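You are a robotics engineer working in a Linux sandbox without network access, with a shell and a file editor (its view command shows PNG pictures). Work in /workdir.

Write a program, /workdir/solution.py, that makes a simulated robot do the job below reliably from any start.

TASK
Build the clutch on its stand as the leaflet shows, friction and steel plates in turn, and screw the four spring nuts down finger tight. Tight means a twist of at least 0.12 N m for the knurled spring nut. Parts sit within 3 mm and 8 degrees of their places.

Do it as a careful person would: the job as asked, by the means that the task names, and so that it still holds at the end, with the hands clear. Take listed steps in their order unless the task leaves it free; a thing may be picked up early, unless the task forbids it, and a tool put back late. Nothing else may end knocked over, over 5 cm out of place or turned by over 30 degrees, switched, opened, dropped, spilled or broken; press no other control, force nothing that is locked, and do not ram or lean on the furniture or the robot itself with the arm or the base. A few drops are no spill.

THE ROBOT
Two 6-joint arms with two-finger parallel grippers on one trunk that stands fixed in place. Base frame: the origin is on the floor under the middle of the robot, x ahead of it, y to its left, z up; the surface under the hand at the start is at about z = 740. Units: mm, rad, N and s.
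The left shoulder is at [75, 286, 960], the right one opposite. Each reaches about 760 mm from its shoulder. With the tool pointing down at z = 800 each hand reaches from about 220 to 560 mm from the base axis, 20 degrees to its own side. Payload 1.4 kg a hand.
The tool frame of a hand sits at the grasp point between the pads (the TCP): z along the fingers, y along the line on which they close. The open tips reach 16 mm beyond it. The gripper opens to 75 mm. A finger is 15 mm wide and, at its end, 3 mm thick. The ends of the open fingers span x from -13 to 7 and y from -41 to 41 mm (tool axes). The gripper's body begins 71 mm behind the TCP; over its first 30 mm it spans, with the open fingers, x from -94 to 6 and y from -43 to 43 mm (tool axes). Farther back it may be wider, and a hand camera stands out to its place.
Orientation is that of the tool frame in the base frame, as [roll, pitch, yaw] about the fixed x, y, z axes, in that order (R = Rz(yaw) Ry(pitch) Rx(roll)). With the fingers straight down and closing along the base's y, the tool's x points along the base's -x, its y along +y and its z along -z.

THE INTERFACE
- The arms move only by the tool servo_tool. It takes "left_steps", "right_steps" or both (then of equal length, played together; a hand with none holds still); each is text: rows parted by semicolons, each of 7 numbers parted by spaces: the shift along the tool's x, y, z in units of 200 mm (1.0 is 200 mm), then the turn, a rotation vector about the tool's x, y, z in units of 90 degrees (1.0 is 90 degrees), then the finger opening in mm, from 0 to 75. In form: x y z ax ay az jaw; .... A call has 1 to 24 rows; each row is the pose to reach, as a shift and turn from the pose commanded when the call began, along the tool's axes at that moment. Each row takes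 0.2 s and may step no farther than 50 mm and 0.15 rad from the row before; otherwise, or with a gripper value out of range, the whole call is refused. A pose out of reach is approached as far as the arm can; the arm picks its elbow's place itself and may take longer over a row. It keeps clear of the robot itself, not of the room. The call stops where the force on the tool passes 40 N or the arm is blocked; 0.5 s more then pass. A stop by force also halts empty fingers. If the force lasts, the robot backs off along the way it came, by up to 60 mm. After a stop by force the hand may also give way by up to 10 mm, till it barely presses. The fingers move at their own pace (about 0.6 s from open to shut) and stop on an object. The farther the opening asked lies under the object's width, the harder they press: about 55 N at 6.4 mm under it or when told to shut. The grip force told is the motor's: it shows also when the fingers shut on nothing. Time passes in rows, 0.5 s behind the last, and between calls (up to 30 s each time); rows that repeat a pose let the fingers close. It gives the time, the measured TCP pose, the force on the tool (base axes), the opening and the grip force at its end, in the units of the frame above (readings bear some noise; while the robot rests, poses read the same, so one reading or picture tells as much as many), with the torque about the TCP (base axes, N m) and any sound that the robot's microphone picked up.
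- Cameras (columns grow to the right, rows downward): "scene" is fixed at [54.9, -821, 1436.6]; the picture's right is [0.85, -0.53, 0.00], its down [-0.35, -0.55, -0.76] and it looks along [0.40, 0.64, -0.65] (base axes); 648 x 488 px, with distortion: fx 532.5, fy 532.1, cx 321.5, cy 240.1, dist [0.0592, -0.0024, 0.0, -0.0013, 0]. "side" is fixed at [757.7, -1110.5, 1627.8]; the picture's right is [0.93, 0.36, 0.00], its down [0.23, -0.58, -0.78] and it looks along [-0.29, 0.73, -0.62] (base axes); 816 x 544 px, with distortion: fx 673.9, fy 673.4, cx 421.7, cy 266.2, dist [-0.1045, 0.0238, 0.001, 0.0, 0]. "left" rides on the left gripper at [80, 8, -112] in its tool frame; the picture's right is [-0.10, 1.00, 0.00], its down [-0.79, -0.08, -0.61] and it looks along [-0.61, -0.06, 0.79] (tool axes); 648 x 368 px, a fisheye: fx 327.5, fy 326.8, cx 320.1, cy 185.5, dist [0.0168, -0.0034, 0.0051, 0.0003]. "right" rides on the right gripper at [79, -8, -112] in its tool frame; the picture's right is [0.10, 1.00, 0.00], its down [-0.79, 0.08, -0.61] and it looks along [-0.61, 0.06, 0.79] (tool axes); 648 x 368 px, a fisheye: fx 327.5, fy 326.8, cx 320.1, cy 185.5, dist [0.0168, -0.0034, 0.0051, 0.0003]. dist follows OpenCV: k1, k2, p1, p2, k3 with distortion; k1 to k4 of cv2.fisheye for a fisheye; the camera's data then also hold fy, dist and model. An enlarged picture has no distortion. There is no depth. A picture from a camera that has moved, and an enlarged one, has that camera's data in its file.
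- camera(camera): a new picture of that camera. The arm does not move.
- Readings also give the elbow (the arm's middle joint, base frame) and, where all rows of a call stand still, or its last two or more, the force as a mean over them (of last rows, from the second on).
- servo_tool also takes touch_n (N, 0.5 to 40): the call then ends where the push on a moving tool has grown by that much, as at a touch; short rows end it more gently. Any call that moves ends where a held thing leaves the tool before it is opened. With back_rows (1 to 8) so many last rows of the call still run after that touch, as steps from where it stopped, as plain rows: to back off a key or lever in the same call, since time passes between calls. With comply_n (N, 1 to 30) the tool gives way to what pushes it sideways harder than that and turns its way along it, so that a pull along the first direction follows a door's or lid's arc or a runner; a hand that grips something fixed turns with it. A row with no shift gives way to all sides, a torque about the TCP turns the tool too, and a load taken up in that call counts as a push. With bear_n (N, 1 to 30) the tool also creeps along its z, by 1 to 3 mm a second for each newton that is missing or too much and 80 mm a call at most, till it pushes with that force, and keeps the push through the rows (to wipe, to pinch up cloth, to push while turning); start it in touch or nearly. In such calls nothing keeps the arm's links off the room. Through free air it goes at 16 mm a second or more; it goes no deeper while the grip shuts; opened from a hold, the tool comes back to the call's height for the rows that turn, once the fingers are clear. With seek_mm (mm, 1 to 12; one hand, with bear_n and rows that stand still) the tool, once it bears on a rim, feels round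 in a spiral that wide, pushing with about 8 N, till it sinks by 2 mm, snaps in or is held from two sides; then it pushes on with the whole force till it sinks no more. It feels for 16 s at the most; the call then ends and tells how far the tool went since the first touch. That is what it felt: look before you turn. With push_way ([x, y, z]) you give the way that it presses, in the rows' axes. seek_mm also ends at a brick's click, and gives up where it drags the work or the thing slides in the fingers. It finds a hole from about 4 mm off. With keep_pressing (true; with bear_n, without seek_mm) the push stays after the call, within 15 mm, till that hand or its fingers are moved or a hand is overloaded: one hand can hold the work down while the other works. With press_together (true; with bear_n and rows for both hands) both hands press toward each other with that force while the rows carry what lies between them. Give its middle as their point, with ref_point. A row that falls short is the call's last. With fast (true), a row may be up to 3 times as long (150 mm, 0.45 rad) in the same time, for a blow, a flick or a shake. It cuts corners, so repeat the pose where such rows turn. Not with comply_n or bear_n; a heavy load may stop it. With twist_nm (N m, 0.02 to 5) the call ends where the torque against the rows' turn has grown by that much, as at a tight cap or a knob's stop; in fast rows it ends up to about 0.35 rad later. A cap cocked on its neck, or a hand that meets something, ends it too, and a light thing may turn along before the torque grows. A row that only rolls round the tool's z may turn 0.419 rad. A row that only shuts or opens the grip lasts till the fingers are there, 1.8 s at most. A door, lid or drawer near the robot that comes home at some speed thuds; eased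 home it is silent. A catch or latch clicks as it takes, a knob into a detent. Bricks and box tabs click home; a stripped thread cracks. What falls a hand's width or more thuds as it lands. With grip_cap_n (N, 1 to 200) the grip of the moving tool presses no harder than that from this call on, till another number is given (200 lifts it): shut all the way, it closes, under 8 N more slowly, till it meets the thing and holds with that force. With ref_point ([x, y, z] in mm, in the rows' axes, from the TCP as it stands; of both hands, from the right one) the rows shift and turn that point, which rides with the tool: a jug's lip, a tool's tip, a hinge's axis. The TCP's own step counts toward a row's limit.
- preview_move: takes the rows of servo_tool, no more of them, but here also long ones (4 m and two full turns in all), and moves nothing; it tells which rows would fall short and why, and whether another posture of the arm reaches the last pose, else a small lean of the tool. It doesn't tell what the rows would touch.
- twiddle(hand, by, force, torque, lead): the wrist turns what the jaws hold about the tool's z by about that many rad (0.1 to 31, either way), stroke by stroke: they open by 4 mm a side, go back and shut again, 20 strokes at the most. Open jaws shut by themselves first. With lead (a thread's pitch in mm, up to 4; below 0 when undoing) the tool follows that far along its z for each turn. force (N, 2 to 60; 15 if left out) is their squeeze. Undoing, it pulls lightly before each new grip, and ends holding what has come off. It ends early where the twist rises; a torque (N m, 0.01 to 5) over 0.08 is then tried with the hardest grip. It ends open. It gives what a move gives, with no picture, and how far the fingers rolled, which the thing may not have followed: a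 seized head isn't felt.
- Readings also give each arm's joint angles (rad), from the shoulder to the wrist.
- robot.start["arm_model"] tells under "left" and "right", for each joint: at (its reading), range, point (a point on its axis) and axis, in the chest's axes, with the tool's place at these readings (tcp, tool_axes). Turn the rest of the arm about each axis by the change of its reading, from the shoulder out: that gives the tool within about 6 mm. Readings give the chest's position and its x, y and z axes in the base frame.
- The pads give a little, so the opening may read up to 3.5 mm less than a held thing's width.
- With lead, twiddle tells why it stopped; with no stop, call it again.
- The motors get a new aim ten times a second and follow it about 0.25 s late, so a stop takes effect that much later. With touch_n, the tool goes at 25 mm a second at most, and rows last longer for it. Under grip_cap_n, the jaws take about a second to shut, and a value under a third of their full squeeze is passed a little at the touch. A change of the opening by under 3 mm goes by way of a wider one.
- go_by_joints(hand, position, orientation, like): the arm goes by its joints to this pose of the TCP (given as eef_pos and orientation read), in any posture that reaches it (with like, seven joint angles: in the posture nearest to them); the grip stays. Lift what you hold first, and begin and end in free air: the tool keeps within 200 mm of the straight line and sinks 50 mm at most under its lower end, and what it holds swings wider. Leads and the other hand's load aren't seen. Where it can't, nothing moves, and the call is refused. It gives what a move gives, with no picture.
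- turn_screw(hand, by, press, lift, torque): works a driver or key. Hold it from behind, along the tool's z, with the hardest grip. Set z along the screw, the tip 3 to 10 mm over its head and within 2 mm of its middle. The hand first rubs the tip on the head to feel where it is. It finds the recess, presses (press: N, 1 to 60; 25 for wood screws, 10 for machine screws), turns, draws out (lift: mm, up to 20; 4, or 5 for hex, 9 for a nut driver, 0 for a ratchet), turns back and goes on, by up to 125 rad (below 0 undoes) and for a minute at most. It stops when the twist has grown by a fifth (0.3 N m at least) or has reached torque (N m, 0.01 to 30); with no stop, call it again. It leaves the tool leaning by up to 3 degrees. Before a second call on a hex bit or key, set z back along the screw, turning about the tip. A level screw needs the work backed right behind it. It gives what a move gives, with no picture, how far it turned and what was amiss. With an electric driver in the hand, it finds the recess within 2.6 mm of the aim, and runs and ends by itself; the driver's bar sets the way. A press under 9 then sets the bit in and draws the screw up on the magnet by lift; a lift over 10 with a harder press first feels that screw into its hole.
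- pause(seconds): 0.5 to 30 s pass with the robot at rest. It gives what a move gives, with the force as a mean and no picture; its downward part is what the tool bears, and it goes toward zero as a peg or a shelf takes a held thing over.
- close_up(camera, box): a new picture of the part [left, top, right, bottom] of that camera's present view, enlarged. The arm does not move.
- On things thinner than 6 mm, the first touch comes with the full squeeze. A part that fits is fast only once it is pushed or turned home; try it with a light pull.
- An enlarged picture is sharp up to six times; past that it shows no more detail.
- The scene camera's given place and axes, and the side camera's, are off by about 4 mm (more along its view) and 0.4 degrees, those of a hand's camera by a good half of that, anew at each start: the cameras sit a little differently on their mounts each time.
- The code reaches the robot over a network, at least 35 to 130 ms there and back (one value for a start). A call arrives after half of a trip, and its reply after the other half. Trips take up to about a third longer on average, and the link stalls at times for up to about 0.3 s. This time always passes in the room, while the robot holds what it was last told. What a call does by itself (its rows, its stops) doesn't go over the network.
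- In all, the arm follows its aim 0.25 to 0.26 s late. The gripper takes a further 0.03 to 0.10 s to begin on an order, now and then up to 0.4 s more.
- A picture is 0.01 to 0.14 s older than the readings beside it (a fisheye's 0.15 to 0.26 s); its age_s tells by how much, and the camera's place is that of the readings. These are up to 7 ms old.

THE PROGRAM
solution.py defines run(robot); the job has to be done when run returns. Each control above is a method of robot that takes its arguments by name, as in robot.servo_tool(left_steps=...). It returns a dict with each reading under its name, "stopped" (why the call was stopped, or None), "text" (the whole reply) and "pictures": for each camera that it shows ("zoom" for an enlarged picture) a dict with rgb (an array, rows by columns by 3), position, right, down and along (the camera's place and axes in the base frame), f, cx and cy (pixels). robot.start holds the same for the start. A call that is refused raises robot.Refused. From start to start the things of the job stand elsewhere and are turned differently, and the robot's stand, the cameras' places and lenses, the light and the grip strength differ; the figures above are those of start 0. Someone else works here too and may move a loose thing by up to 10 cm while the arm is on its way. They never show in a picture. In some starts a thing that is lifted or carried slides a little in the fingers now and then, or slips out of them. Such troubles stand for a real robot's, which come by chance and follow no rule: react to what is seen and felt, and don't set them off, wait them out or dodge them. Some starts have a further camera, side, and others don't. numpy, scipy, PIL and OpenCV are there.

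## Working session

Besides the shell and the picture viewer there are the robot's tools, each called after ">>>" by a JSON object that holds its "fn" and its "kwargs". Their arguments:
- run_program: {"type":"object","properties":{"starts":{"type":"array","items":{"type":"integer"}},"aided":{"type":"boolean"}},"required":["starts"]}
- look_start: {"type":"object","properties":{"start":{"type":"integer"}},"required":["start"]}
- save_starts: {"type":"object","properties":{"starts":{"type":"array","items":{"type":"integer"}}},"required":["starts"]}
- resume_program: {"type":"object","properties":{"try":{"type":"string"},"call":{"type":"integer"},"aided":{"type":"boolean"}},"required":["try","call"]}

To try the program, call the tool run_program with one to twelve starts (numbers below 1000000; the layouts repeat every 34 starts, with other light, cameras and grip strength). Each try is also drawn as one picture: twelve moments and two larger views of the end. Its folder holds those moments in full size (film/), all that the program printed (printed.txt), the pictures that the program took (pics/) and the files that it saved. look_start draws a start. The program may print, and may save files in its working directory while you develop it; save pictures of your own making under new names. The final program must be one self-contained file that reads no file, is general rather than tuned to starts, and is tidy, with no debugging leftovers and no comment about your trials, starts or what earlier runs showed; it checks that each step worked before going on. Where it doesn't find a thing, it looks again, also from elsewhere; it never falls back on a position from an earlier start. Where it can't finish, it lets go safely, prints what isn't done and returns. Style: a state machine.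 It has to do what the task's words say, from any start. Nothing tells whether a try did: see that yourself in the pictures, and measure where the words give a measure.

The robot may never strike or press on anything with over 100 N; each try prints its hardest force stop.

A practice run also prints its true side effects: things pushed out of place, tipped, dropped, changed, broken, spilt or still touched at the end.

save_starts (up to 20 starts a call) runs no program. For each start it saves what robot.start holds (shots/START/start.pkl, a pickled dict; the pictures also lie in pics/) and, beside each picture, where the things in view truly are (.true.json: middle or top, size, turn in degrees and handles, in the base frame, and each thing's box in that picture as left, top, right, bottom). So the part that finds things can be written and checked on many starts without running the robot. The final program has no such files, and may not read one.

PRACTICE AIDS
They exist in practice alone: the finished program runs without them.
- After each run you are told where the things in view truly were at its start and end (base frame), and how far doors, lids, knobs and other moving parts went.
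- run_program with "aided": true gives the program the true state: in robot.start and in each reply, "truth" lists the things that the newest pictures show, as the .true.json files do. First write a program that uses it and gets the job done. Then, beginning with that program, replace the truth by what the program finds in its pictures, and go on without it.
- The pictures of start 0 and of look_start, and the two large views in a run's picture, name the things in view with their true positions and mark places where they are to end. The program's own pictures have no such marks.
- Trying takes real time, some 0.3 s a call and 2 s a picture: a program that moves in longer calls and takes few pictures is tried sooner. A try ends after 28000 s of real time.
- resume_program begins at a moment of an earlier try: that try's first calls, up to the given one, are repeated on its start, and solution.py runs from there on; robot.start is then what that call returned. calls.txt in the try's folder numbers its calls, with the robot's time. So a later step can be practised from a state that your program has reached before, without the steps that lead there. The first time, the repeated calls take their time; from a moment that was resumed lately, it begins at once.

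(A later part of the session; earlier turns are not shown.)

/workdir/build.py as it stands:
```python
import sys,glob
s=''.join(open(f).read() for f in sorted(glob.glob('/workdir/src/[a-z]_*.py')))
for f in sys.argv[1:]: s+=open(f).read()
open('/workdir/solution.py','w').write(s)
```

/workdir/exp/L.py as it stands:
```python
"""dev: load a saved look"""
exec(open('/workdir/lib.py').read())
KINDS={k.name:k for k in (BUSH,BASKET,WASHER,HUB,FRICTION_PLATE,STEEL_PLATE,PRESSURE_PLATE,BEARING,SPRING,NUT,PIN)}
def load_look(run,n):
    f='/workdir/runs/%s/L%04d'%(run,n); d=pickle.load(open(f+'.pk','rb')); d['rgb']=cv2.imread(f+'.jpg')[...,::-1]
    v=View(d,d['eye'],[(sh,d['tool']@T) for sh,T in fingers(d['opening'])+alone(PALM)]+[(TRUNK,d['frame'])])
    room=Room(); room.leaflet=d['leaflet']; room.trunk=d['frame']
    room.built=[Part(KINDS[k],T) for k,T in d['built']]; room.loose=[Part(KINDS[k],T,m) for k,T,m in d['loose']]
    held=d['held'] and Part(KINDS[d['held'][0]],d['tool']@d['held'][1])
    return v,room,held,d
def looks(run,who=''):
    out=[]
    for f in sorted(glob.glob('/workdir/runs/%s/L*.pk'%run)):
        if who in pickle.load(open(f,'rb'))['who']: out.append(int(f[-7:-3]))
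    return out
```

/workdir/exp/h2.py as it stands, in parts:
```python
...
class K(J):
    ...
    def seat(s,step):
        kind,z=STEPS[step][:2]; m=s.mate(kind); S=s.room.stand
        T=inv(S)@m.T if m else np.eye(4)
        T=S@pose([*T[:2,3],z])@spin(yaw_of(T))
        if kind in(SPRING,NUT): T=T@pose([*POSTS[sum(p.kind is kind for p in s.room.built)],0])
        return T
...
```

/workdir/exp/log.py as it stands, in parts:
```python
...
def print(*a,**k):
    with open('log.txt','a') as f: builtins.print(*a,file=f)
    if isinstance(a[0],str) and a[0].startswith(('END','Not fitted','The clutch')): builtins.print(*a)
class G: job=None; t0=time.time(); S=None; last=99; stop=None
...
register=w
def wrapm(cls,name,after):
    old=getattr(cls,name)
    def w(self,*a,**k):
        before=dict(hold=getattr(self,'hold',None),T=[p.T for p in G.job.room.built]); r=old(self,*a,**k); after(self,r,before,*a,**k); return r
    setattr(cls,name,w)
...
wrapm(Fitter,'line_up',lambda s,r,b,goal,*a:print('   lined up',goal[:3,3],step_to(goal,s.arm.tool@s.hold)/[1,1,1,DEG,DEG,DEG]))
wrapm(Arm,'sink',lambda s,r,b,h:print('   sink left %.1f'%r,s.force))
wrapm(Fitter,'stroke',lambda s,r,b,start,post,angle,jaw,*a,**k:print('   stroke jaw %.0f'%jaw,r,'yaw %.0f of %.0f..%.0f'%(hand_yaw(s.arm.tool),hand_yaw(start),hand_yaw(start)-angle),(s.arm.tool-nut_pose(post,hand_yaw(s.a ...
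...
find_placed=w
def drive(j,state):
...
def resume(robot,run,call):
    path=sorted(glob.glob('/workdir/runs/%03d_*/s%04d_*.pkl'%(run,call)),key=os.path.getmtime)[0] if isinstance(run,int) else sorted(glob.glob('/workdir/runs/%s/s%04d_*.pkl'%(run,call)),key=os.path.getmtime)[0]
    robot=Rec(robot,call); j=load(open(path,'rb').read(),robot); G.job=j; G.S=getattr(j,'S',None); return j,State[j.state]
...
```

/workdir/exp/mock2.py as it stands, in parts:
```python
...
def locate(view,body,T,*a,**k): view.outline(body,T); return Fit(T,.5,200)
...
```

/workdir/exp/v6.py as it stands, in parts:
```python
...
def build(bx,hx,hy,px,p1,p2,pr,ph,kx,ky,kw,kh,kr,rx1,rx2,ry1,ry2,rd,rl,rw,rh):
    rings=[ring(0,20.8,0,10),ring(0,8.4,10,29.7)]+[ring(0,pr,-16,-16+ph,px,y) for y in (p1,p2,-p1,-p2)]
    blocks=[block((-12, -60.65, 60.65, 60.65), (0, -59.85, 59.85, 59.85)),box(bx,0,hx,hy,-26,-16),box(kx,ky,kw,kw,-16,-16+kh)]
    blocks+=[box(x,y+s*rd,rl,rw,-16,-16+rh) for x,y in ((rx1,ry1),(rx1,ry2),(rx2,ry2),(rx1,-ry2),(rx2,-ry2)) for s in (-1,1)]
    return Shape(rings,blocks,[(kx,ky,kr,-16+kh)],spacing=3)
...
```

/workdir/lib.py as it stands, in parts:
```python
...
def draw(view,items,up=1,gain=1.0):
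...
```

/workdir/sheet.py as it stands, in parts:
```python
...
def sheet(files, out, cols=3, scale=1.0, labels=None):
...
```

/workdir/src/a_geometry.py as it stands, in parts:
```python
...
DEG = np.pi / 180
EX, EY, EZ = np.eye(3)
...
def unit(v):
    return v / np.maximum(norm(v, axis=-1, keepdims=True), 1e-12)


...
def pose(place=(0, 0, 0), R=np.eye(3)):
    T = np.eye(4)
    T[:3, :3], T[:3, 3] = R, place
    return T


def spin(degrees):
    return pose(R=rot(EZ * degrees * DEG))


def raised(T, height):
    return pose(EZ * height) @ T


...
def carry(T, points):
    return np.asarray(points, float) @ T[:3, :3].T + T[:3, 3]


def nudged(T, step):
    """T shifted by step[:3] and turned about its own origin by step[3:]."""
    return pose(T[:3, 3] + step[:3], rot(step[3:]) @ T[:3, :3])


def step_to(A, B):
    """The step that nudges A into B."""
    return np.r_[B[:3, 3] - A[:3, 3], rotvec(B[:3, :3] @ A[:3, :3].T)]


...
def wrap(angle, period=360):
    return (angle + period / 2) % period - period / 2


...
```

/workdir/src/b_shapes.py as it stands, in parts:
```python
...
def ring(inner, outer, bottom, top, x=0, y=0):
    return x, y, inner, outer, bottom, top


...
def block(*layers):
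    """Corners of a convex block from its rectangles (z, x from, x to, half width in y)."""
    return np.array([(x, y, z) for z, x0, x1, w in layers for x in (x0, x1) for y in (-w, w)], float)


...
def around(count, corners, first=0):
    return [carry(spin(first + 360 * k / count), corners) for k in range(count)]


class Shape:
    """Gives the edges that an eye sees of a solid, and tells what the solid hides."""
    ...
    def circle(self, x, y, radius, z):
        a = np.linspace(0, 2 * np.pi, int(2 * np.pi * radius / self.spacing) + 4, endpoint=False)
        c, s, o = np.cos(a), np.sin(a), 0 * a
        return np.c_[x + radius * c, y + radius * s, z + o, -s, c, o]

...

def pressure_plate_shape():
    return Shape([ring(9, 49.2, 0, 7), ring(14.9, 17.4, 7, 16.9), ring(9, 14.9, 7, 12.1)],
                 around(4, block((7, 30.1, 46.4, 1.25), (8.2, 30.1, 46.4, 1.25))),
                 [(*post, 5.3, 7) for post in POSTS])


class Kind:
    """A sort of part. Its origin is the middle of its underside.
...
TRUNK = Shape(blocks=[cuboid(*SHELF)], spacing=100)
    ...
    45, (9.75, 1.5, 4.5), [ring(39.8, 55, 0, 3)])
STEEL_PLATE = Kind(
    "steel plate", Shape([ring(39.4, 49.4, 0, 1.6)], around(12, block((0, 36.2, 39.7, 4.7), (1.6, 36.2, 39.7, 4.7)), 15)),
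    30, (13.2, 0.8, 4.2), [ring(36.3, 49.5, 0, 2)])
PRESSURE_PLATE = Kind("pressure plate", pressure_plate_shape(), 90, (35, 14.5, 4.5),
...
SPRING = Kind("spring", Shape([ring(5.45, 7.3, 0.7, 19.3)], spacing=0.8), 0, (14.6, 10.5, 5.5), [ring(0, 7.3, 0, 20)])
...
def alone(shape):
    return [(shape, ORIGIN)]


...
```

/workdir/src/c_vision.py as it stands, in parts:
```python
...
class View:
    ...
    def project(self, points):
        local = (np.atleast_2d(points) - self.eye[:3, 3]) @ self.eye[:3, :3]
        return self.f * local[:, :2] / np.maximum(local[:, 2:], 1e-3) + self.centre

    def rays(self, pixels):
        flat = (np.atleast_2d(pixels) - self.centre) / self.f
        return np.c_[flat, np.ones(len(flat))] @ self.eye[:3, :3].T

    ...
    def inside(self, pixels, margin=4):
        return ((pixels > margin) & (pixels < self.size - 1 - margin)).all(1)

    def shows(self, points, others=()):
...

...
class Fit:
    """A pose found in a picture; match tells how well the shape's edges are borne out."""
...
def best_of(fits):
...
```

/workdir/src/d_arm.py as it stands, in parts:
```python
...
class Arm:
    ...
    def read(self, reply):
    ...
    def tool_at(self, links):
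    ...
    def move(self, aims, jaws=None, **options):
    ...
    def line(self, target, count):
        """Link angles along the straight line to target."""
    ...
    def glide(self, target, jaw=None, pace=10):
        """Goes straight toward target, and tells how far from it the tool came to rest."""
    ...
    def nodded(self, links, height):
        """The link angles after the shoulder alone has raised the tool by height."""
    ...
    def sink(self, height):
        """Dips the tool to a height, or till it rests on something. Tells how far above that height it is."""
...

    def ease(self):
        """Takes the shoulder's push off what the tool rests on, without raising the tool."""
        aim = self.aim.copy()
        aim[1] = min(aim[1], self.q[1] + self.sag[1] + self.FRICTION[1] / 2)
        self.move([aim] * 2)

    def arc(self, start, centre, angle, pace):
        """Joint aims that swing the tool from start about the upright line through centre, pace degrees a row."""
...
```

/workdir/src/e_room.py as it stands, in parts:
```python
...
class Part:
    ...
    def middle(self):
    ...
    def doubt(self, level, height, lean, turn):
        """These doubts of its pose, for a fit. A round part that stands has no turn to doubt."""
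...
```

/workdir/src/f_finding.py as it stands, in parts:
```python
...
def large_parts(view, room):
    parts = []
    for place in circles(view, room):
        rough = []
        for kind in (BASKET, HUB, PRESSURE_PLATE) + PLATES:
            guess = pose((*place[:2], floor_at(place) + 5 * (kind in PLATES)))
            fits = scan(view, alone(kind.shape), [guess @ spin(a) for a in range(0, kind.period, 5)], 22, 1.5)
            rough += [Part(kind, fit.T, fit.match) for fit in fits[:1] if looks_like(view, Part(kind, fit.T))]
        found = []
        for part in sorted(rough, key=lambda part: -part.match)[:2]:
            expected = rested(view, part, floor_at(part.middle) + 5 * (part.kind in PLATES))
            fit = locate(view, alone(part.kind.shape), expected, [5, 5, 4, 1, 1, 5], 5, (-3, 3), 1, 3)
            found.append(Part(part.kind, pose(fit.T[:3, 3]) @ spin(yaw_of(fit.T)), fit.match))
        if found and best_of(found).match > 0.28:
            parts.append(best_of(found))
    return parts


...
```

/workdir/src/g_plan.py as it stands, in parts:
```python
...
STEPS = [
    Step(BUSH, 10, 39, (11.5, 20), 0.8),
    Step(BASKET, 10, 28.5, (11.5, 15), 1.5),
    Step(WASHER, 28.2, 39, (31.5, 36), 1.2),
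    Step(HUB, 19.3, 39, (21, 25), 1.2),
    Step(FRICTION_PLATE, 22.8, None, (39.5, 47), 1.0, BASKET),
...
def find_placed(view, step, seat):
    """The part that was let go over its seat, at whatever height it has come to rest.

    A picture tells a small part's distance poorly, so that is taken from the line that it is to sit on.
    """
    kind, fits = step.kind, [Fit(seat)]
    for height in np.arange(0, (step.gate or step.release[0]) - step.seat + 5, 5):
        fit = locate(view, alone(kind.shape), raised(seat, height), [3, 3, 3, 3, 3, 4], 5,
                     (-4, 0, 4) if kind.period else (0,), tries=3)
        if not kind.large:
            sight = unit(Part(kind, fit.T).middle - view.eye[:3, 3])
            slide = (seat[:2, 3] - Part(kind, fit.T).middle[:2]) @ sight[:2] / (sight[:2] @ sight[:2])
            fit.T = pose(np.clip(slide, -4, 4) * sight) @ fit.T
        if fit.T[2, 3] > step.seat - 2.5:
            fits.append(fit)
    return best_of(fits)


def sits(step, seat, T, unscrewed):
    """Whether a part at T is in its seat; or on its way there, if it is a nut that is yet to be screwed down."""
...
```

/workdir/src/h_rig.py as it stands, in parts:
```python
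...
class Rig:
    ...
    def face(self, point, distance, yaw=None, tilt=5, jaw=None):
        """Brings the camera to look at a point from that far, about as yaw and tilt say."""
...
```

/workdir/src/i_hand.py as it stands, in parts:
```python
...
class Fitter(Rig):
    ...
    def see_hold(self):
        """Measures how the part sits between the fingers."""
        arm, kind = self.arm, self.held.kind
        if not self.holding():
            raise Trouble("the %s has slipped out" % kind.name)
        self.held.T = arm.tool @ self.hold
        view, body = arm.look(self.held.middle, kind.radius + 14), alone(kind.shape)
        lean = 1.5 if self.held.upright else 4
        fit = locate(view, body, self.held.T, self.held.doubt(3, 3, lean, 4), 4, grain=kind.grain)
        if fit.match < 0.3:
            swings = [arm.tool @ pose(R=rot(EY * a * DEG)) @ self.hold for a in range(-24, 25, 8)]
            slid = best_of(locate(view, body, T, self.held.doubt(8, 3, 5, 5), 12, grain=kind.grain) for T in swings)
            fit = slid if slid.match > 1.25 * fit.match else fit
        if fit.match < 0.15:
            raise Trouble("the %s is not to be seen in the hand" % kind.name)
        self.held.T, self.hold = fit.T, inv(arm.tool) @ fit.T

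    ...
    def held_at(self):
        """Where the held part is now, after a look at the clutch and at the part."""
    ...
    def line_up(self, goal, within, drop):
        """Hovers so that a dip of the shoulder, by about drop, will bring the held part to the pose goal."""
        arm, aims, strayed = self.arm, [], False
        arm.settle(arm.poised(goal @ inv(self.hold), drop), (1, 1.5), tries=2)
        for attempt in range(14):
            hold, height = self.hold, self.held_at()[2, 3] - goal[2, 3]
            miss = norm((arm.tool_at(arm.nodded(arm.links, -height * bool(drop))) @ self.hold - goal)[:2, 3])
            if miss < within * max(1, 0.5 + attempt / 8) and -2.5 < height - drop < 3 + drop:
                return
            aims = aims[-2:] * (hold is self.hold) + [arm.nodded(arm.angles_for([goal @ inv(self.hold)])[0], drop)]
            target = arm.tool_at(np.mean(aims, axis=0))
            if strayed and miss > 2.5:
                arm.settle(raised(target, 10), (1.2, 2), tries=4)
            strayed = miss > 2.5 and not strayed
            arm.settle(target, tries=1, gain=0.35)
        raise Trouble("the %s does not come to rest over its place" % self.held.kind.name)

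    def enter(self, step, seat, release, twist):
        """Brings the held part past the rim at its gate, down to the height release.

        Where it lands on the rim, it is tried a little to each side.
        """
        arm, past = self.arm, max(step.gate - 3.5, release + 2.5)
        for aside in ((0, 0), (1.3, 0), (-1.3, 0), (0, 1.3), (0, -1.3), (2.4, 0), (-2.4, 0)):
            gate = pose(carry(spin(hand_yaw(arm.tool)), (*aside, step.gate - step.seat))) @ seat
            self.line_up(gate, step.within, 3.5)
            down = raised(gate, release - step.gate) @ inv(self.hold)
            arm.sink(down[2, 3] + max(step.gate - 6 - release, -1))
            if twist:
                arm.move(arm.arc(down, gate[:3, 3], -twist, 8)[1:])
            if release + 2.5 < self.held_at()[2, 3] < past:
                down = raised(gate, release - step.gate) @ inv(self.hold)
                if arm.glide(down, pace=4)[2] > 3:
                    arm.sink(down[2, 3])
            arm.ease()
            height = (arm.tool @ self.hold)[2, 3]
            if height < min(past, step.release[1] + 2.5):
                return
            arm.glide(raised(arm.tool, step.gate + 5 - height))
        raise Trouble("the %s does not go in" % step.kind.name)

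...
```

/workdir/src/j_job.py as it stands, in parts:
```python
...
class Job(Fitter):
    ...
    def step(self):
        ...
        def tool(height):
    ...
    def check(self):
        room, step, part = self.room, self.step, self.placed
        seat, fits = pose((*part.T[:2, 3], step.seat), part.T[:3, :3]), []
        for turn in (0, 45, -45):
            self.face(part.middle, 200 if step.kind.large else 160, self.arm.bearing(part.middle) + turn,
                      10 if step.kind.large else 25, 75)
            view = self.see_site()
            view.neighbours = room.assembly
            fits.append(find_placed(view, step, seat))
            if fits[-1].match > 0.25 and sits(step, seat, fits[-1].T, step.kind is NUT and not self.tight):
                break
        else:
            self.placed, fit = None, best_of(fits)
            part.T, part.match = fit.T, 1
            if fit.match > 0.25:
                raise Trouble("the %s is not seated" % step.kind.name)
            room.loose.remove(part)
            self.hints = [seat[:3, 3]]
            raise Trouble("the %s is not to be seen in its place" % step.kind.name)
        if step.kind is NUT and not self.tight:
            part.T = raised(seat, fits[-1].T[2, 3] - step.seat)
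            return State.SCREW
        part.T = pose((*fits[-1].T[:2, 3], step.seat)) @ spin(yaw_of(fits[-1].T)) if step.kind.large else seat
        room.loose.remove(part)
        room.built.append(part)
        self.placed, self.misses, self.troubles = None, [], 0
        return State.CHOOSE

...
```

```bash
cd /workdir; python3 - <<'E'
import re
def sub(f,a,b):
    s=open(f).read(); assert s.count(a)==1,(f,a,s.count(a)); open(f,'w').write(s.replace(a,b))
sub('src/b_shapes.py','''def pressure_plate_shape():''','''def steel_plate_shape():
    tooth = block(*[(z, x, x, half) for x, half in ((36.4, 4.4), (39.7, 5)) for z in (0, 1.6)])
    shape = Shape([ring(39.4, 49.3, 0, 1.6)], around(12, tooth, 15))
    x, y = shape.creases[:, :2].T
    seams = (abs(np.hypot(x, y) - 39.6) < 0.45) & (abs(wrap(np.arctan2(y, x) / DEG, 30)) > 7.7)
    shape.creases = shape.creases[~seams]
    return shape


def pressure_plate_shape():''')
sub('src/b_shapes.py','''STEEL_PLATE = Kind(
    "steel plate", Shape([ring(39.4, 49.4, 0, 1.6)], around(12, block((0, 36.2, 39.7, 4.7), (1.6, 36.2, 39.7, 4.7)), 15)),
    30, (13.2, 0.8, 4.2), [ring(36.3, 49.5, 0, 2)])''','''STEEL_PLATE = Kind("steel plate", steel_plate_shape(), 30, (13, 0.8, 4.2), [ring(36.3, 49.5, 0, 2)])''')
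sub('src/f_finding.py','''[5, 5, 4, 1, 1, 5], 5, (-3, 3), 1, 3)''','''[5, 5, 4, 1, 1, 5], 5, (-3, 3, 15), 1, 4)''')
sub('src/i_hand.py','''        fit = locate(view, body, self.held.T, self.held.doubt(3, 3, lean, 4), 4, grain=kind.grain)
''','''        turns = (0, 15) if kind is STEEL_PLATE else (0,)  # its teeth and its gaps look much alike
        fit = locate(view, body, self.held.T, self.held.doubt(3, 3, lean, 4), 4, turns, kind.grain)
''')
sub('src/d_arm.py','''    def ease(self):''','''    def lower(self, target):
        """Goes straight down to target, stage by stage and with no wobble, as far as nothing holds the tool up."""
        path = self.line(target, int(max(self.tool[2, 3] - target[2, 3], 0) / 6) + 1)
        ways = np.clip((path[-1] - self.links) / (0.5 * DEG), -1, 1)
        for q in path:
            self.move([q + self.sag + ways * self.FRICTION] * 2)
            if self.tool[2, 3] > self.tool_at(q)[2, 3] + 7:
                break

    def ease(self):''')
sub('src/i_hand.py','''            miss = norm((arm.tool_at(arm.nodded(arm.links, -height * bool(drop))) @ self.hold - goal)[:2, 3])
            if miss < within * max(1, 0.5 + attempt / 8) and -2.5 < height - drop < 3 + drop:
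                return
''','''            miss = norm((arm.tool_at(arm.nodded(arm.links, -max(height, 0) * bool(drop))) @ self.hold - goal)[:2, 3])
            if drop and height < -3 and miss < 2.5:
                return
            if miss < within * max(1, 0.5 + attempt / 8) and -3 < height < 3 + 2 * drop:
                return
''')
sub('src/i_hand.py','''            arm.sink(down[2, 3] + max(step.gate - 6 - release, -1))
            if twist:
                arm.move(arm.arc(down, gate[:3, 3], -twist, 8)[1:])
            if release + 2.5 < self.held_at()[2, 3] < past:
                down = raised(gate, release - step.gate) @ inv(self.hold)
                if arm.glide(down, pace=4)[2] > 3:
                    arm.sink(down[2, 3])
            arm.ease()
            height = (arm.tool @ self.hold)[2, 3]
            if height < min(past, step.release[1] + 2.5):
                return
''','''            arm.sink(down[2, 3] + max(step.gate - 2.5 - release, 0))
            if twist:
                arm.move(arm.arc(down, gate[:3, 3], -twist, 8)[1:])
            elif arm.tool[2, 3] > down[2, 3] + 1.5:
                arm.lower(down)
            arm.ease()
            height = self.held_at()[2, 3]
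            if height < past:
                return
''')
sub('src/g_plan.py','''    kind, fits = step.kind, [Fit(seat)]
    for height in np.arange(0, (step.gate or step.release[0]) - step.seat + 5, 5):
        fit = locate(view, alone(kind.shape), raised(seat, height), [3, 3, 3, 3, 3, 4], 5,
                     (-4, 0, 4) if kind.period else (0,), tries=3)
        if not kind.large:
            sight = unit(Part(kind, fit.T).middle - view.eye[:3, 3])
            slide = (seat[:2, 3] - Part(kind, fit.T).middle[:2]) @ sight[:2] / (sight[:2] @ sight[:2])
            fit.T = pose(np.clip(slide, -4, 4) * sight) @ fit.T
        if fit.T[2, 3] > step.seat - 2.5:
            fits.append(fit)
    return best_of(fits)
''','''    def near(guess):
        fit = locate(view, alone(kind.shape), guess, [3, 3, 3, 3, 3, 4], 5, (-4, 0, 4) if kind.period else (0,), tries=3)
        if not kind.large:
            sight = unit(Part(kind, fit.T).middle - view.eye[:3, 3])
            slide = (seat[:2, 3] - Part(kind, fit.T).middle[:2]) @ sight[:2] / (sight[:2] @ sight[:2])
            fit.T = pose(np.clip(slide, -4, 4) * sight) @ fit.T
        return fit if fit.T[2, 3] > step.seat - 2.5 else Fit(seat)

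    kind = step.kind
    fit = best_of(near(raised(seat, height)) for height in np.arange(0, (step.gate or 45) - step.seat + 5, 5))
    if kind.large and not sits(step, seat, fit.T, False):
        level = raised(seat, fit.T[2, 3] - step.seat)
        tips = [np.r_[0, 0, 0, carry(spin(way), 7 * DEG * EX)] for way in range(0, 360, 45)]
        fit = best_of([fit] + [near(nudged(level, tip)) for tip in tips])
    return fit
''')
sub('src/j_job.py','''            if fits[-1].match > 0.25 and sits(''','''            if fits[-1].match > least and sits(''')
sub('src/j_job.py','''            if fit.match > 0.25:
''','''            if fit.match > least:
''')
sub('src/j_job.py','''        for turn in (0, 45, -45):
            self.face(part.middle''','''        least = 0.18 if step.kind.large else 0.25
        for turn in (0, 45, -45):
            self.face(part.middle''')
sub('exp/log.py','''wrapm(Arm,'sink',''','''wrapm(Arm,'lower',lambda s,r,b,T:print('   lower left',(s.tool-T)[:3,3],s.force))
wrapm(Arm,'sink',''')
E
python3 - <<'E'
exec(open('/workdir/exp/L.py').read())
for run,ns in (('036_start13',(244,246,248)),('036_start29',(226,228,230))):
  for n in ns:
    v,room,held,d=load_look(run,n)
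    register(v,room.assembly,25*EZ,(5,5,4,1,1,.1),10,least=.13); v.neighbours=room.assembly
    p=[q for q in room.loose if q.on_stand][0]; t=time.time()
    f=find_placed(v,STEPS[3],p.T); print(run,n,round(f.match,2),step_to(p.T,f.T)/[1,1,1,DEG,DEG,DEG],round(time.time()-t,1))
E
ls runs/036_start5/s02[12]*; cat exp/x.py
```

```text
036_start13 244 0.43 [-0.58  0.65  3.59  3.93  3.99  0.02] 1.9
036_start13 246 0.38 [-0.4   0.64  3.52  4.02  3.85 -0.01] 2.1
036_start13 248 0.42 [-0.59  0.69  3.65  4.05  4.01 -0.09] 2.2
036_start29 226 0.34 [-0.71  0.75  6.14  4.25  5.15 -0.85] 2.0
036_start29 228 0.31 [-0.71  0.9   6.34  4.63  5.05 -0.78] 2.0
036_start29 230 0.35 [-0.98  0.94  6.39  4.3   5.26 -0.89] 1.8
runs/036_start5/s0211_FIT.pkl
runs/036_start5/s0221_CHECK.pkl
runs/036_start5/s0223_CHOOSE.pkl
runs/036_start5/s0223_LOOK.pkl
runs/036_start5/s0225_CHOOSE.pkl
runs/036_start5/s0225_PICK.pkl

G.last=4
```

```bash
cd /workdir; cat > rs <<'E'
#!/bin/bash
# rs run call [troubles] [last]: build a program that resumes there
cat > exp/x.py <<P

def run(robot):
    j,s=resume(robot,'$1',$2); G.t0=time.time(); G.last=${4:-99}; G.stop=lambda j,s: j.troubles>${3:-99}
    drive(j,s)
P
python3 build.py exp/dev.py exp/log.py exp/x.py
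E
chmod +x rs; ./rs 036_start5 223 3; sed -n 221,225p runs/036_start5/calls.txt | cut -c1-150
```

```text
221 346.5 s servo_tool
222 348.7 s servo_tool
223 348.8 s close_up
224 355.0 s servo_tool
225 355.1 s close_up
```

>>> {"fn": "resume_program", "kwargs": {"try": "036_start5", "call": 223, "aided": true}}

```text
start 5: the program ran to its end; ended at 1059 s after 381 calls; force stops 0; side effects: none; picture: runs/037_start5/film.png
truly, at the start (base frame, mm): bronze bush middle [387.0, -57.0, 759.0], turned 54.0 degrees; clutch basket middle [307.0, 55.0, 764.0], turned -90.0 degrees; thrust washer middle [263.0, -48.0, 758.0], turned -90.0 degrees; clutch hub middle [307.0, -375.0, 776.0], turned -90.0 degrees; friction plate middle [463.0, 55.0, 758.0], turned -90.0 degrees; steel plate middle [463.0, -520.0, 758.0], turned -90.0 degrees; friction plate middle [463.0, 200.0, 758.0], turned -90.0 degrees; steel plate middle [307.0, -520.0, 758.0], turned -90.0 degrees; friction plate middle [307.0, 200.0, 758.0], turned -90.0 degrees; pressure plate middle [466.0, -395.0, 759.0], turned 171.0 degrees; release bearing middle [222.0, -427.0, 752.0], turned 118.0 degrees; clutch spring middle [210.0, 57.0, 750.0], turned -101.0 degrees; clutch spring middle [206.0, -336.0, 747.0], turned 91.0 degrees; clutch spring middle [531.0, -75.0, 760.0], turned 51.0 degrees; clutch spring middle [489.0, -252.0, 760.0], turned 117.0 degrees; lifter pin middle [404.0, -287.0, 760.0], turned -121.0 degrees
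truly, at the end (base frame, mm): bronze bush middle [450.0, -160.0, 785.0], turned 50.0 degrees; clutch basket middle [451.0, -160.0, 790.0], turned -90.0 degrees; thrust washer middle [450.0, -160.0, 795.0], turned -77.0 degrees; clutch hub middle [450.0, -160.0, 812.0], turned 1.0 degrees; friction plate middle [451.0, -160.0, 790.0], turned -180.0 degrees; steel plate middle [450.0, -159.0, 797.0], turned 1.0 degrees; friction plate middle [451.0, -160.0, 799.0], turned 180.0 degrees; steel plate middle [450.0, -160.0, 792.0], turned 0.0 degrees; friction plate middle [451.0, -160.0, 795.0], turned -90.0 degrees; pressure plate middle [451.0, -161.0, 809.0], turned -179.0 degrees; release bearing middle [451.0, -161.0, 817.0], turned 106.0 degrees; clutch spring middle [432.0, -179.0, 818.0], turned -40.0 degrees; clutch spring middle [206.0, -336.0, 747.0], turned 91.0 degrees; clutch spring middle [469.0, -140.0, 818.0], turned 69.0 degrees; clutch spring middle [431.0, -141.0, 818.0], turned 135.0 degrees; lifter pin middle [404.0, -287.0, 760.0], turned -121.0 degrees
END built 14 calls 604 t 1059 wall 1031 cpu 107
```

```bash
cd /workdir; ./st 037_start5; ./lg 037_start5 330 604 160 | grep -v "mate basket" | grep -v "^ L.*home_on_part" | cut -c1-160 | tail -120
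```

```text
== 037_start5
[380] #10 stage; [416] #11 Pick: the spring has moved; [438] #11 SLID; [461] #12 Pick: the spring has moved; [519] #13 Pick: the spring is not where it was; [577] #14 Pick: the spring has moved; [585] #14 Pick: the spring has moved; [593] #14 Pick: the spring has moved; [601] #14 Pick: the spring is not where it was; [601] #14 STOP; [601] #14 END built 14 calls 604 t 1059 wall 1031 cpu 107
[416] t682 w409 #11 PICK right spring[82. 86. -7.] t1 y-3 m0.70 r27 yaw 30 tilt 30 w15 TRUE [81. 85. -16.] y51 t0
Pick: the spring has moved
[422] t695 w421 #11 RECOVER
[423] t698 w427 #11 LOOK right spring[40. -91. -6.] t0 y2 m0.61 r28 yaw 0 tilt 15 w15 TRUE [39. -92. -16.] y117 t0
 L425 look<advance m=0.34 n=652 [0.3 -0.1 1.1 -0. 0.6 0.2]
 L425 found spring[40. -91. -7.] t0 y1 m0.69
[425] t704 w437 #11 PICK right spring[40. -91. -7.] t0 y1 m0.69 r28 yaw -0 tilt 15 w15 TRUE [39. -92. -16.] y117 t0
 sink left -1.4 [0.2 -0.1 0.1]
 L438 hold [2. -0.4 -1.7 0.1 0.1 0. ] tilt 0.8 open 13.4 sq 50 TRUE [42. -90. 32.] y118 t1
[438] t727 w466 #11 FIT
 L441 hold [1.7 0.1 2.5 -0.1 -2. -0. ] tilt 1.8 open 13.4 sq 51 TRUE [-25. 16. 89.] y133 t2
 L442 see_site<fit m=0.39 n=2132 [0.9 -0.1 1.3 0.2 0.1 -0. ] held [-20.1 17.7 87.1] TRUE [-25. 16. 89.] y133 t2
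 mate hub [array([-0.2, -0.1, -0.1])] [array([-0.9, 0.1, 91.5])] TRUE [0. 0. 19.8] y2 t0
 L445 line_up<enter m=0.37 n=1962 [0.2 -0.4 0.1 -0.1 -0. -0. ] held [-19.5 19.1 75.5] TRUE [-24. 17. 77.] y133 t1
 SLID
 L446 hold [-2.4 -0. -1.7 1. -0.8 -0. ] tilt 1.7 open 13.4 sq 50 TRUE [-24. 17. 77.] y133 t1
 L448 line_up<enter m=0.38 n=2001 [-0.8 1.1 -0.2 -0.1 -0. 0.1] held [-18.2 18.1 75.8] TRUE [-20. 16. 79.] y133 t0
 lined up [-20.1 18.3 71.8] [1.9 -0.2 4. 0.4 -0.5 -0. ]
 sink left 0.4 [-1.5 -1. -0.3]
 lower left [1.8 -0.2 -0.8] [0.1 0.4 0.6]
 L455 enter<fit m=0.37 n=1650 [0.2 -1.2 -0.1 0. -0. 0. ] held [-18.4 19.4 48.7] TRUE [-20. 18. 52.] y133 t0
 let go at [-18.4 19.4 48.7] tilt 0 [0.3 0. 0.8]
[457] t751 w532 #11 CHECK
 L459 see_site<check m=0.25 n=2127 [1. -1.7 1.4 -0. 0.4 -0. ]
 L459 placed m=0.43 n=108 [0.4 1.1 0. 0.1 -0.6 0. ] TRUE [-19. 19. 42.] y135 t0
[459] t753 w538 #12 LOOK right spring[82. 86. -7.] t1 y-3 m0.70 r28 yaw 30 tilt 15 w15 TRUE [81. 85. -16.] y51 t0
 L461 look<advance m=0.37 n=205 [3.2 0.2 -2.8 0.5 0.6 -0.2]
 L461 found spring[82. 86. -7.] t0 y-5 m0.65
[461] t758 w545 #12 PICK right spring[82. 86. -7.] t0 y-5 m0.65 r27 yaw 30 tilt 30 w15 TRUE [81. 85. -16.] y51 t0
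Pick: the spring has moved
[466] t766 w554 #12 RECOVER
[467] t769 w558 #12 LOOK right spring[82. 86. -7.] t0 y-5 m0.65 r27 yaw -0 tilt 15 w15 TRUE [81. 85. -16.] y51 t0
 L469 look<advance m=0.34 n=363 [3.4 -0.7 -0.4 -0.2 0.4 -0.7]
 L469 found spring[82. 86. -5.] t1 y-1 m0.68
[469] t773 w565 #12 PICK right spring[82. 86. -5.] t1 y-1 m0.68 r27 yaw 0 tilt 30 w15 TRUE [81. 85. -16.] y51 t0
 sink left -0.0 [-1.2 -1.2 1. ]
 L481 hold [1.1 -0.2 1. -0.5 -0.4 0. ] tilt 0.6 open 13.6 sq 57 TRUE [79. 85. 28.] y51 t1
[481] t792 w589 #12 FIT
 L484 hold [-4.1 -2. 1.1 -1.2 0.7 -0. ] tilt 1.8 open 13.6 sq 57 TRUE [13. 19. 84.] y70 t1
 L485 see_site<fit m=0.29 n=1477 [2.9 -1.3 1.9 0.5 0.2 -0. ] held [8.3 19.1 85.6] TRUE [13. 19. 84.] y70 t1
 mate hub [array([-1.1, 1.5, -0.7])] [array([-2. , 1.6, 90.8])] TRUE [0. 0. 19.8] y1 t0
 L488 line_up<enter m=0.28 n=1333 [-0.6 0.5 0.4 -0. 0.1 0. ] held [18.9 19.9 76.1] TRUE [23. 19. 75.] y69 t1
 L490 line_up<enter m=0.28 n=1347 [-0.2 0.1 -0. -0. 0. 0. ] held [17.2 20.9 75.6] TRUE [21. 20. 74.] y69 t1
 lined up [16.5 20.6 71.8] [0.7 0.3 3.8 0.3 -0.4 0. ]
 sink left -0.9 [-0.6 0.1 0. ]
 lower left [-1.2 -1. -1.3] [-0.5 0.7 2.7]
 L498 enter<fit m=0.30 n=1592 [-0.3 -0.1 -0.2 -0.1 0.1 -0. ] held [15.6 20. 42.9] TRUE [20. 20. 42.] y69 t1
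 let go at [15.6 20. 42.9] tilt 0 [0.2 -0.4 3.3]
[500] t816 w638 #12 CHECK
 L502 see_site<check m=0.31 n=1576 [2.1 -1.1 1.7 0.4 0.2 -0. ]
 L502 placed m=0.36 n=106 [1.6 0.3 -0.8 -0.8 -0.7 -0.7] TRUE [19. 20. 42.] y69 t0
[502] t818 w643 #13 LOOK right spring[-242. 216. -15.] t0 y2 m0.71 r26 yaw -0 tilt -0 w15 TRUE [-240. 217. -26.] y-101 t0
 L504 look<advance m=0.36 n=104 [26.5 -0.5 2.7 0. -0. -1.1]
 L504 found
[504] t824 w648 #13 SURVEY
[507] t833 w664 #13 LOOK right spring[-242. 216. -16.] t0 y-0 m0.67 r26 yaw -0 tilt -0 w15 TRUE [-240. 217. -26.] y-101 t0
 L510 look<advance m=0.36 n=102 [25.9 -0.4 2.7 0. -0. -0.9]
 L510 found
[510] t845 w677 #13 SURVEY
[513] t854 w688 #13 LOOK right spring[-242. 216. -16.] t0 y-0 m0.65 r26 yaw 0 tilt -0 w15 TRUE [-240. 217. -26.] y-101 t0
 L516 look<advance m=0.36 n=111 [21.1 -0.2 2.1 0. -0. -0.5]
 L516 found
[516] t866 w697 #13 SURVEY
[519] t875 w707 #13 PICK left spring[-242. 216. -16.] t0 y0 m0.67 r20 yaw 0 tilt -0 w15 stage TRUE [-240. 217. -26.] y-101 t0
Pick: the spring is not where it was
[522] t884 w715 #13 RECOVER
[523] t887 w721 #13 LOOK right spring[-242. 216. -16.] t0 y0 m0.67 r26 yaw 0 tilt -0 w15 TRUE [-240. 217. -26.] y-101 t0
 L526 look<advance m=0.35 n=106 [22.7 -0.3 2.3 0. -0. -0.8]
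 L526 found
[526] t897 w731 #13 SURVEY
[529] t906 w746 #13 LOOK right spring[-242. 216. -16.] t0 y-0 m0.64 r26 yaw 0 tilt -0 w15 TRUE [-240. 217. -26.] y-101 t0
 L532 look<advance m=0.35 n=109 [23. -0.3 2.3 0. -0. -0.8]
 L532 found
[532] t919 w767 #13 SURVEY
[535] t928 w782 #13 LOOK right spring[-242. 214. -16.] t0 y-0 m0.66 r26 yaw 0 tilt -0 w15 TRUE [-240. 217. -26.] y-101 t0
 L538 look<advance m=0.36 n=107 [21.4 -0.3 2.1 0. -0. -0.7]
 L538 found
[538] t941 w794 #13 SURVEY
[541] t950 w807 #13 PICK left spring[-242. 216. -16.] t0 y0 m0.66 r22 yaw -112 tilt 50 w15 TRUE [-240. 217. -26.] y-101 t0
 sink left 0.9 [-0.2 1. 0.8]
 L552 hold [1.8 1.7 1.1 -0. 0. 0. ] tilt 0.2 open 13.5 sq 54 TRUE [-240. 217. 20.] y-101 t1
[552] t972 w834 #13 FIT
 L555 hold [1.4 -2. -0.5 1. 0.4 0. ] tilt 1.4 open 13.5 sq 54 TRUE [-26. -14. 85.] y-41 t1
 L556 see_site<fit m=0.37 n=1385 [1.1 -0.2 2.1 -0.1 -0. -0. ] held [-23.4 -18.8 84.2] TRUE [-26. -14. 85.] y-41 t1
 mate hub [array([0.2, -0.5, 0.2])] [array([-1.7, 1.1, 91. ])] TRUE [0. 0. 19.8] y1 t0
 L559 line_up<enter m=0.33 n=1338 [0.5 0.2 0.3 -0.1 -0. -0. ] held [-17.7 -18.9 76.7] TRUE [-20. -14. 77.] y-41 t1
 L561 line_up<enter m=0.33 n=1400 [-0.6 -0.3 -0.8 0. 0.1 -0. ] held [-19.3 -18.4 75.3] TRUE [-21. -14. 75.] y-40 t1
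 lined up [-20.1 -18. 71.8] [0.8 -0.4 3.5 -0.5 -0.3 0.1]
 sink left 2.5 [-3.3 2.7 1.5]
 lower left [3. -4.1 5.9] [0.6 0.2 0.8]
 L570 enter<fit m=0.33 n=1527 [-0.4 -0.1 0.1 -0.1 0. 0. ] held [-16.4 -22.8 52.2] TRUE [-19. -18. 52.] y-40 t3
 let go at [-16.4 -22.8 52.2] tilt 2 [0.5 -0.9 0.6]
[572] t998 w928 #13 CHECK
 L574 see_site<check m=0.37 n=2015 [1.9 0.3 1.8 -0.4 -0. 0. ]
 L574 placed m=0.62 n=114 [0.6 -0.4 -0.1 -1.9 -1.9 -0.5] TRUE [-18. -19. 42.] y-40 t0
[574] t1000 w934 #14 LOOK right spring[-245. -178. -19.] t89 y-8 m0.50 r13 yaw -8 tilt -12 w15 stage TRUE [-244. -176. -29.] y91 t90
 L577 look<advance m=0.38 n=153 [-4.9 -0.2 -1.5 0.3 -0.2 0.1]
 L577 found spring[-246. -178. -20.] t88 y1 m0.53
[577] t1010 w950 #14 PICK right spring[-246. -178. -20.] t88 y1 m0.53 r14 yaw 1 tilt -12 w15 stage TRUE [-244. -176. -29.] y91 t90
Pick: the spring has moved
[582] t1018 w963 #14 RECOVER
[583] t1021 w968 #14 LOOK right spring[-246. -178. -20.] t88 y1 m0.53 r12 yaw 1 tilt -12 w15 stage TRUE [-244. -176. -29.] y91 t90
 L585 look<advance m=0.40 n=195 [0.1 1.2 -5.1 0.1 -0.5 0.1]
 L585 found spring[-245. -178. -20.] t91 y1 m0.55
[585] t1024 w975 #14 PICK right spring[-245. -178. -20.] t91 y1 m0.55 r11 yaw 1 tilt -12 w15 stage TRUE [-244. -176. -29.] y91 t90
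Pick: the spring has moved
[590] t1033 w988 #14 RECOVER
[591] t1036 w992 #14 LOOK right spring[-245. -178. -20.] t91 y1 m0.55 r9 yaw 1 tilt -12 w15 stage TRUE [-244. -176. -29.] y91 t90
 L593 look<advance m=0.40 n=195 [-0.1 1.2 -4.8 0.2 -0.7 0.3]
 L593 found spring[-245. -178. -20.] t90 y1 m0.55
[593] t1038 w997 #14 PICK right spring[-245. -178. -20.] t90 y1 m0.55 r8 yaw 1 tilt -12 w15 stage TRUE [-244. -176. -29.] y91 t90
Pick: the spring has moved
[598] t1048 w1009 #14 RECOVER
[599] t1051 w1015 #14 LOOK right spring[-245. -178. -20.] t90 y1 m0.55 r8 yaw 29 tilt 0 w15 stage TRUE [-244. -176. -29.] y91 t90
 L601 look<advance m=0.41 n=197 [0.4 0.2 -4.8 0.2 -0.4 0.3]
 L601 found spring[-245. -178. -20.] t91 y1 m0.55
[601] t1054 w1023 #14 PICK right spring[-245. -178. -20.] t91 y1 m0.55 r8 yaw 29 tilt 0 w15 stage TRUE [-244. -176. -29.] y91 t90
Pick: the spring is not where it was
STOP
END built 14 calls 604 t 1059 wall 1031 cpu 107
```

```bash
cd /workdir; ./lg 037_start5 416 422; ./lg 037_start5 577 582;  python3 - <<'E'
exec(open('exp/L.py').read())
run='037_start5'
ns=[n for n in looks(run,'home_on_part') if 416<n<423 or 577<n<583]+[441,484,555,504,601]
ims=[]
for n in ns:
    v,room,held,d=load_look(run,n)
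    ps=[held] if held else [p for p in room.loose if p.kind is SPRING]
    ims.append(draw(v,[(alone(p.kind.shape),p.T) for p in ps],gain=1.2))
sheet(ims,'v/a.png',3,0.7,[str(n) for n in ns])
E
```

```text
 L416 look<advance m=0.44 n=212 [2.5 -0.4 0.5 0.5 0.9 -0.2]
 L416 found spring[82. 86. -7.] t1 y-3 m0.70
[416] t682 w409 #11 PICK right spring[82. 86. -7.] t1 y-3 m0.70 r27 yaw 30 tilt 30 w15 TRUE [81. 85. -16.] y51 t0
 L419 home_on_part<take m=0.29 n=186 [-2.3 0.9 2.6 0.2 -1. -0. ]
 L422 home_on_part<take m=0.00 n=0 [0. 0. 0. 0. 0. 0.]
Pick: the spring has moved
[422] t695 w421 #11 RECOVER
 L577 look<advance m=0.38 n=153 [-4.9 -0.2 -1.5 0.3 -0.2 0.1]
 L577 found spring[-246. -178. -20.] t88 y1 m0.53
[577] t1010 w950 #14 PICK right spring[-246. -178. -20.] t88 y1 m0.53 r14 yaw 1 tilt -12 w15 stage TRUE [-244. -176. -29.] y91 t90
 L580 home_on_part<take m=0.23 n=187 [5.1 1. -4. -0. 1. -0.4]
 L582 home_on_part<take m=0.10 n=186 [0.8 0.3 0.4 0. -0.4 -1. ]
Pick: the spring has moved
[582] t1018 w963 #14 RECOVER
```

View /workdir/v/a.png

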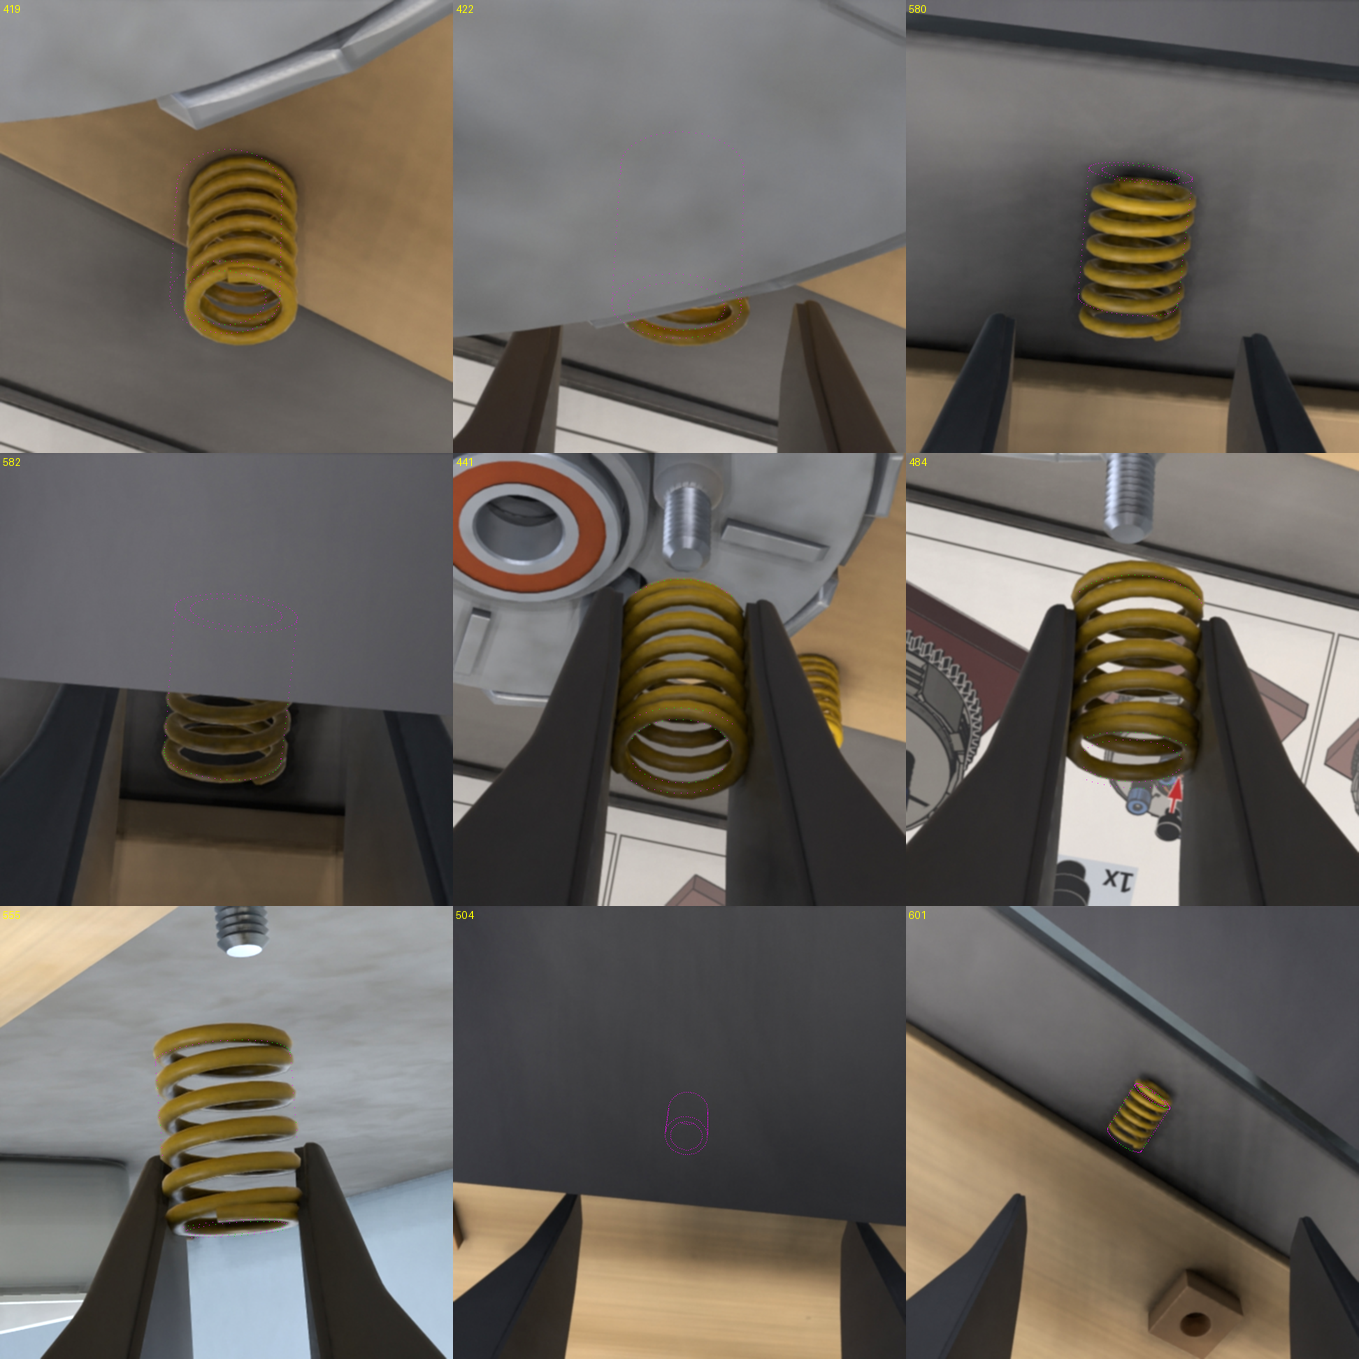

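```bash
cd /workdir; python3 - <<'E'
exec(open('exp/L.py').read())
run='037_start5'
k=648/453.6
for n,pts in ((504,[(10,285),(440,318)]),(582,[(10,227),(440,261)]),(580,[(10,15),(440,63)]),(580,[(10,32),(440,78)]),(601,[(130,10),(440,240)]),(601,[(105,10),(440,262)])):
    v,room,held,d=load_look(run,n)
    B=inv(d['frame']); eye=carry(B,v.eye[:3,3]); out=[]
    for p in pts:
        r=B[:3,:3]@v.rays(np.array(p)*k)[0]
        out.append([ (eye+r*(z-eye[2])/r[2])[:2].round() for z in (784,850,870)])
    print(n,'eye',eye.round(),out)
for n in looks(run):
    if 504<n<545:
        v,room,held,d=load_look(run,n); print(n,d['who'],d['side'],carry(inv(d['frame']),v.eye[:3,3]).round())
v,room,held,d=load_look(run,504)
print(v.shows(np.array([[-242,216,-16.]])), TRUNK.faces)
E
```

```text
504 eye [127.  55. 920.] [[array([229., -13.]), array([180.,  20.]), array([165.,  30.])], [array([228., 124.]), array([179.,  90.]), array([164.,  80.])]]
582 eye [ 155. -349.  888.] [[array([ 196., -360.]), array([ 170., -353.]), array([ 162., -351.])], [array([ 196., -324.]), array([ 170., -339.]), array([ 162., -344.])]]
580 eye [ 160. -354.  923.] [[array([ 177., -368.]), array([ 169., -361.]), array([ 167., -359.])], [array([ 177., -323.]), array([ 169., -338.]), array([ 167., -342.])]]
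580 eye [ 160. -354.  923.] [[array([ 178., -367.]), array([ 170., -361.]), array([ 167., -359.])], [array([ 178., -323.]), array([ 170., -338.]), array([ 167., -342.])]]
601 eye [ 162. -368.  933.] [[array([ 177., -391.]), array([ 170., -381.]), array([ 168., -378.])], [array([ 177., -292.]), array([ 170., -326.]), array([ 168., -336.])]]
601 eye [ 162. -368.  933.] [[array([ 180., -396.]), array([ 172., -383.]), array([ 170., -380.])], [array([ 181., -287.]), array([ 173., -323.]), array([ 170., -334.])]]
507 glance<survey left [ 223.  180. 1048.]
510 look<advance right [126.  55. 921.]
513 glance<survey left [ 221.  181. 1047.]
516 look<advance right [127.  54. 921.]
519 glance<survey left [ 222.  180. 1048.]
522 home_on_part<take left [135.  68. 908.]
526 look<advance right [127.  52. 921.]
529 glance<survey left [ 222.  180. 1049.]
532 look<advance right [126.  53. 922.]
535 glance<survey left [ 222.  180. 1048.]
538 look<advance right [126.  53. 921.]
541 glance<survey left [ 223.  176. 1048.]
544 home_on_part<take left [284. 188. 816.]
[ True] [[[  -1.   -0.   -0. -157.]
  [   0.   -1.    0. -432.]
  [  -0.   -0.   -1.  784.]
  [  -0.   -0.    1. -850.]
  [   0.    1.   -0. -432.]
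  [   1.   -0.   -0. -157.]]]
```

```bash
cd /workdir; python3 - <<'E'
exec(open('exp/L.py').read())
ims=[]
for run,n in (('037_start5',507),('037_start5',522)):
    v,room,held,d=load_look(run,n)
    im=draw(v,[],gain=1.6)
    for x,z,c in ((157,850,(255,0,0)),(170,850,(0,255,0)),(157,784,(0,0,255))):
        P=carry(d['frame'],[(x,y,z) for y in range(-432,433,4)]); px=v.project(P)
        for u in px[v.inside(px)]: cv2.circle(im,tuple(u.astype(int)),1,c,-1)
    ims.append(im)
s=cv2.imread('start0/pics/000_side.png')[...,::-1]
ims.append(cv2.resize(s[60:384,100:424],None,fx=2,fy=2))
sheet(ims,'v/a.png',3,0.8)
E
```

```text
(no output)
```

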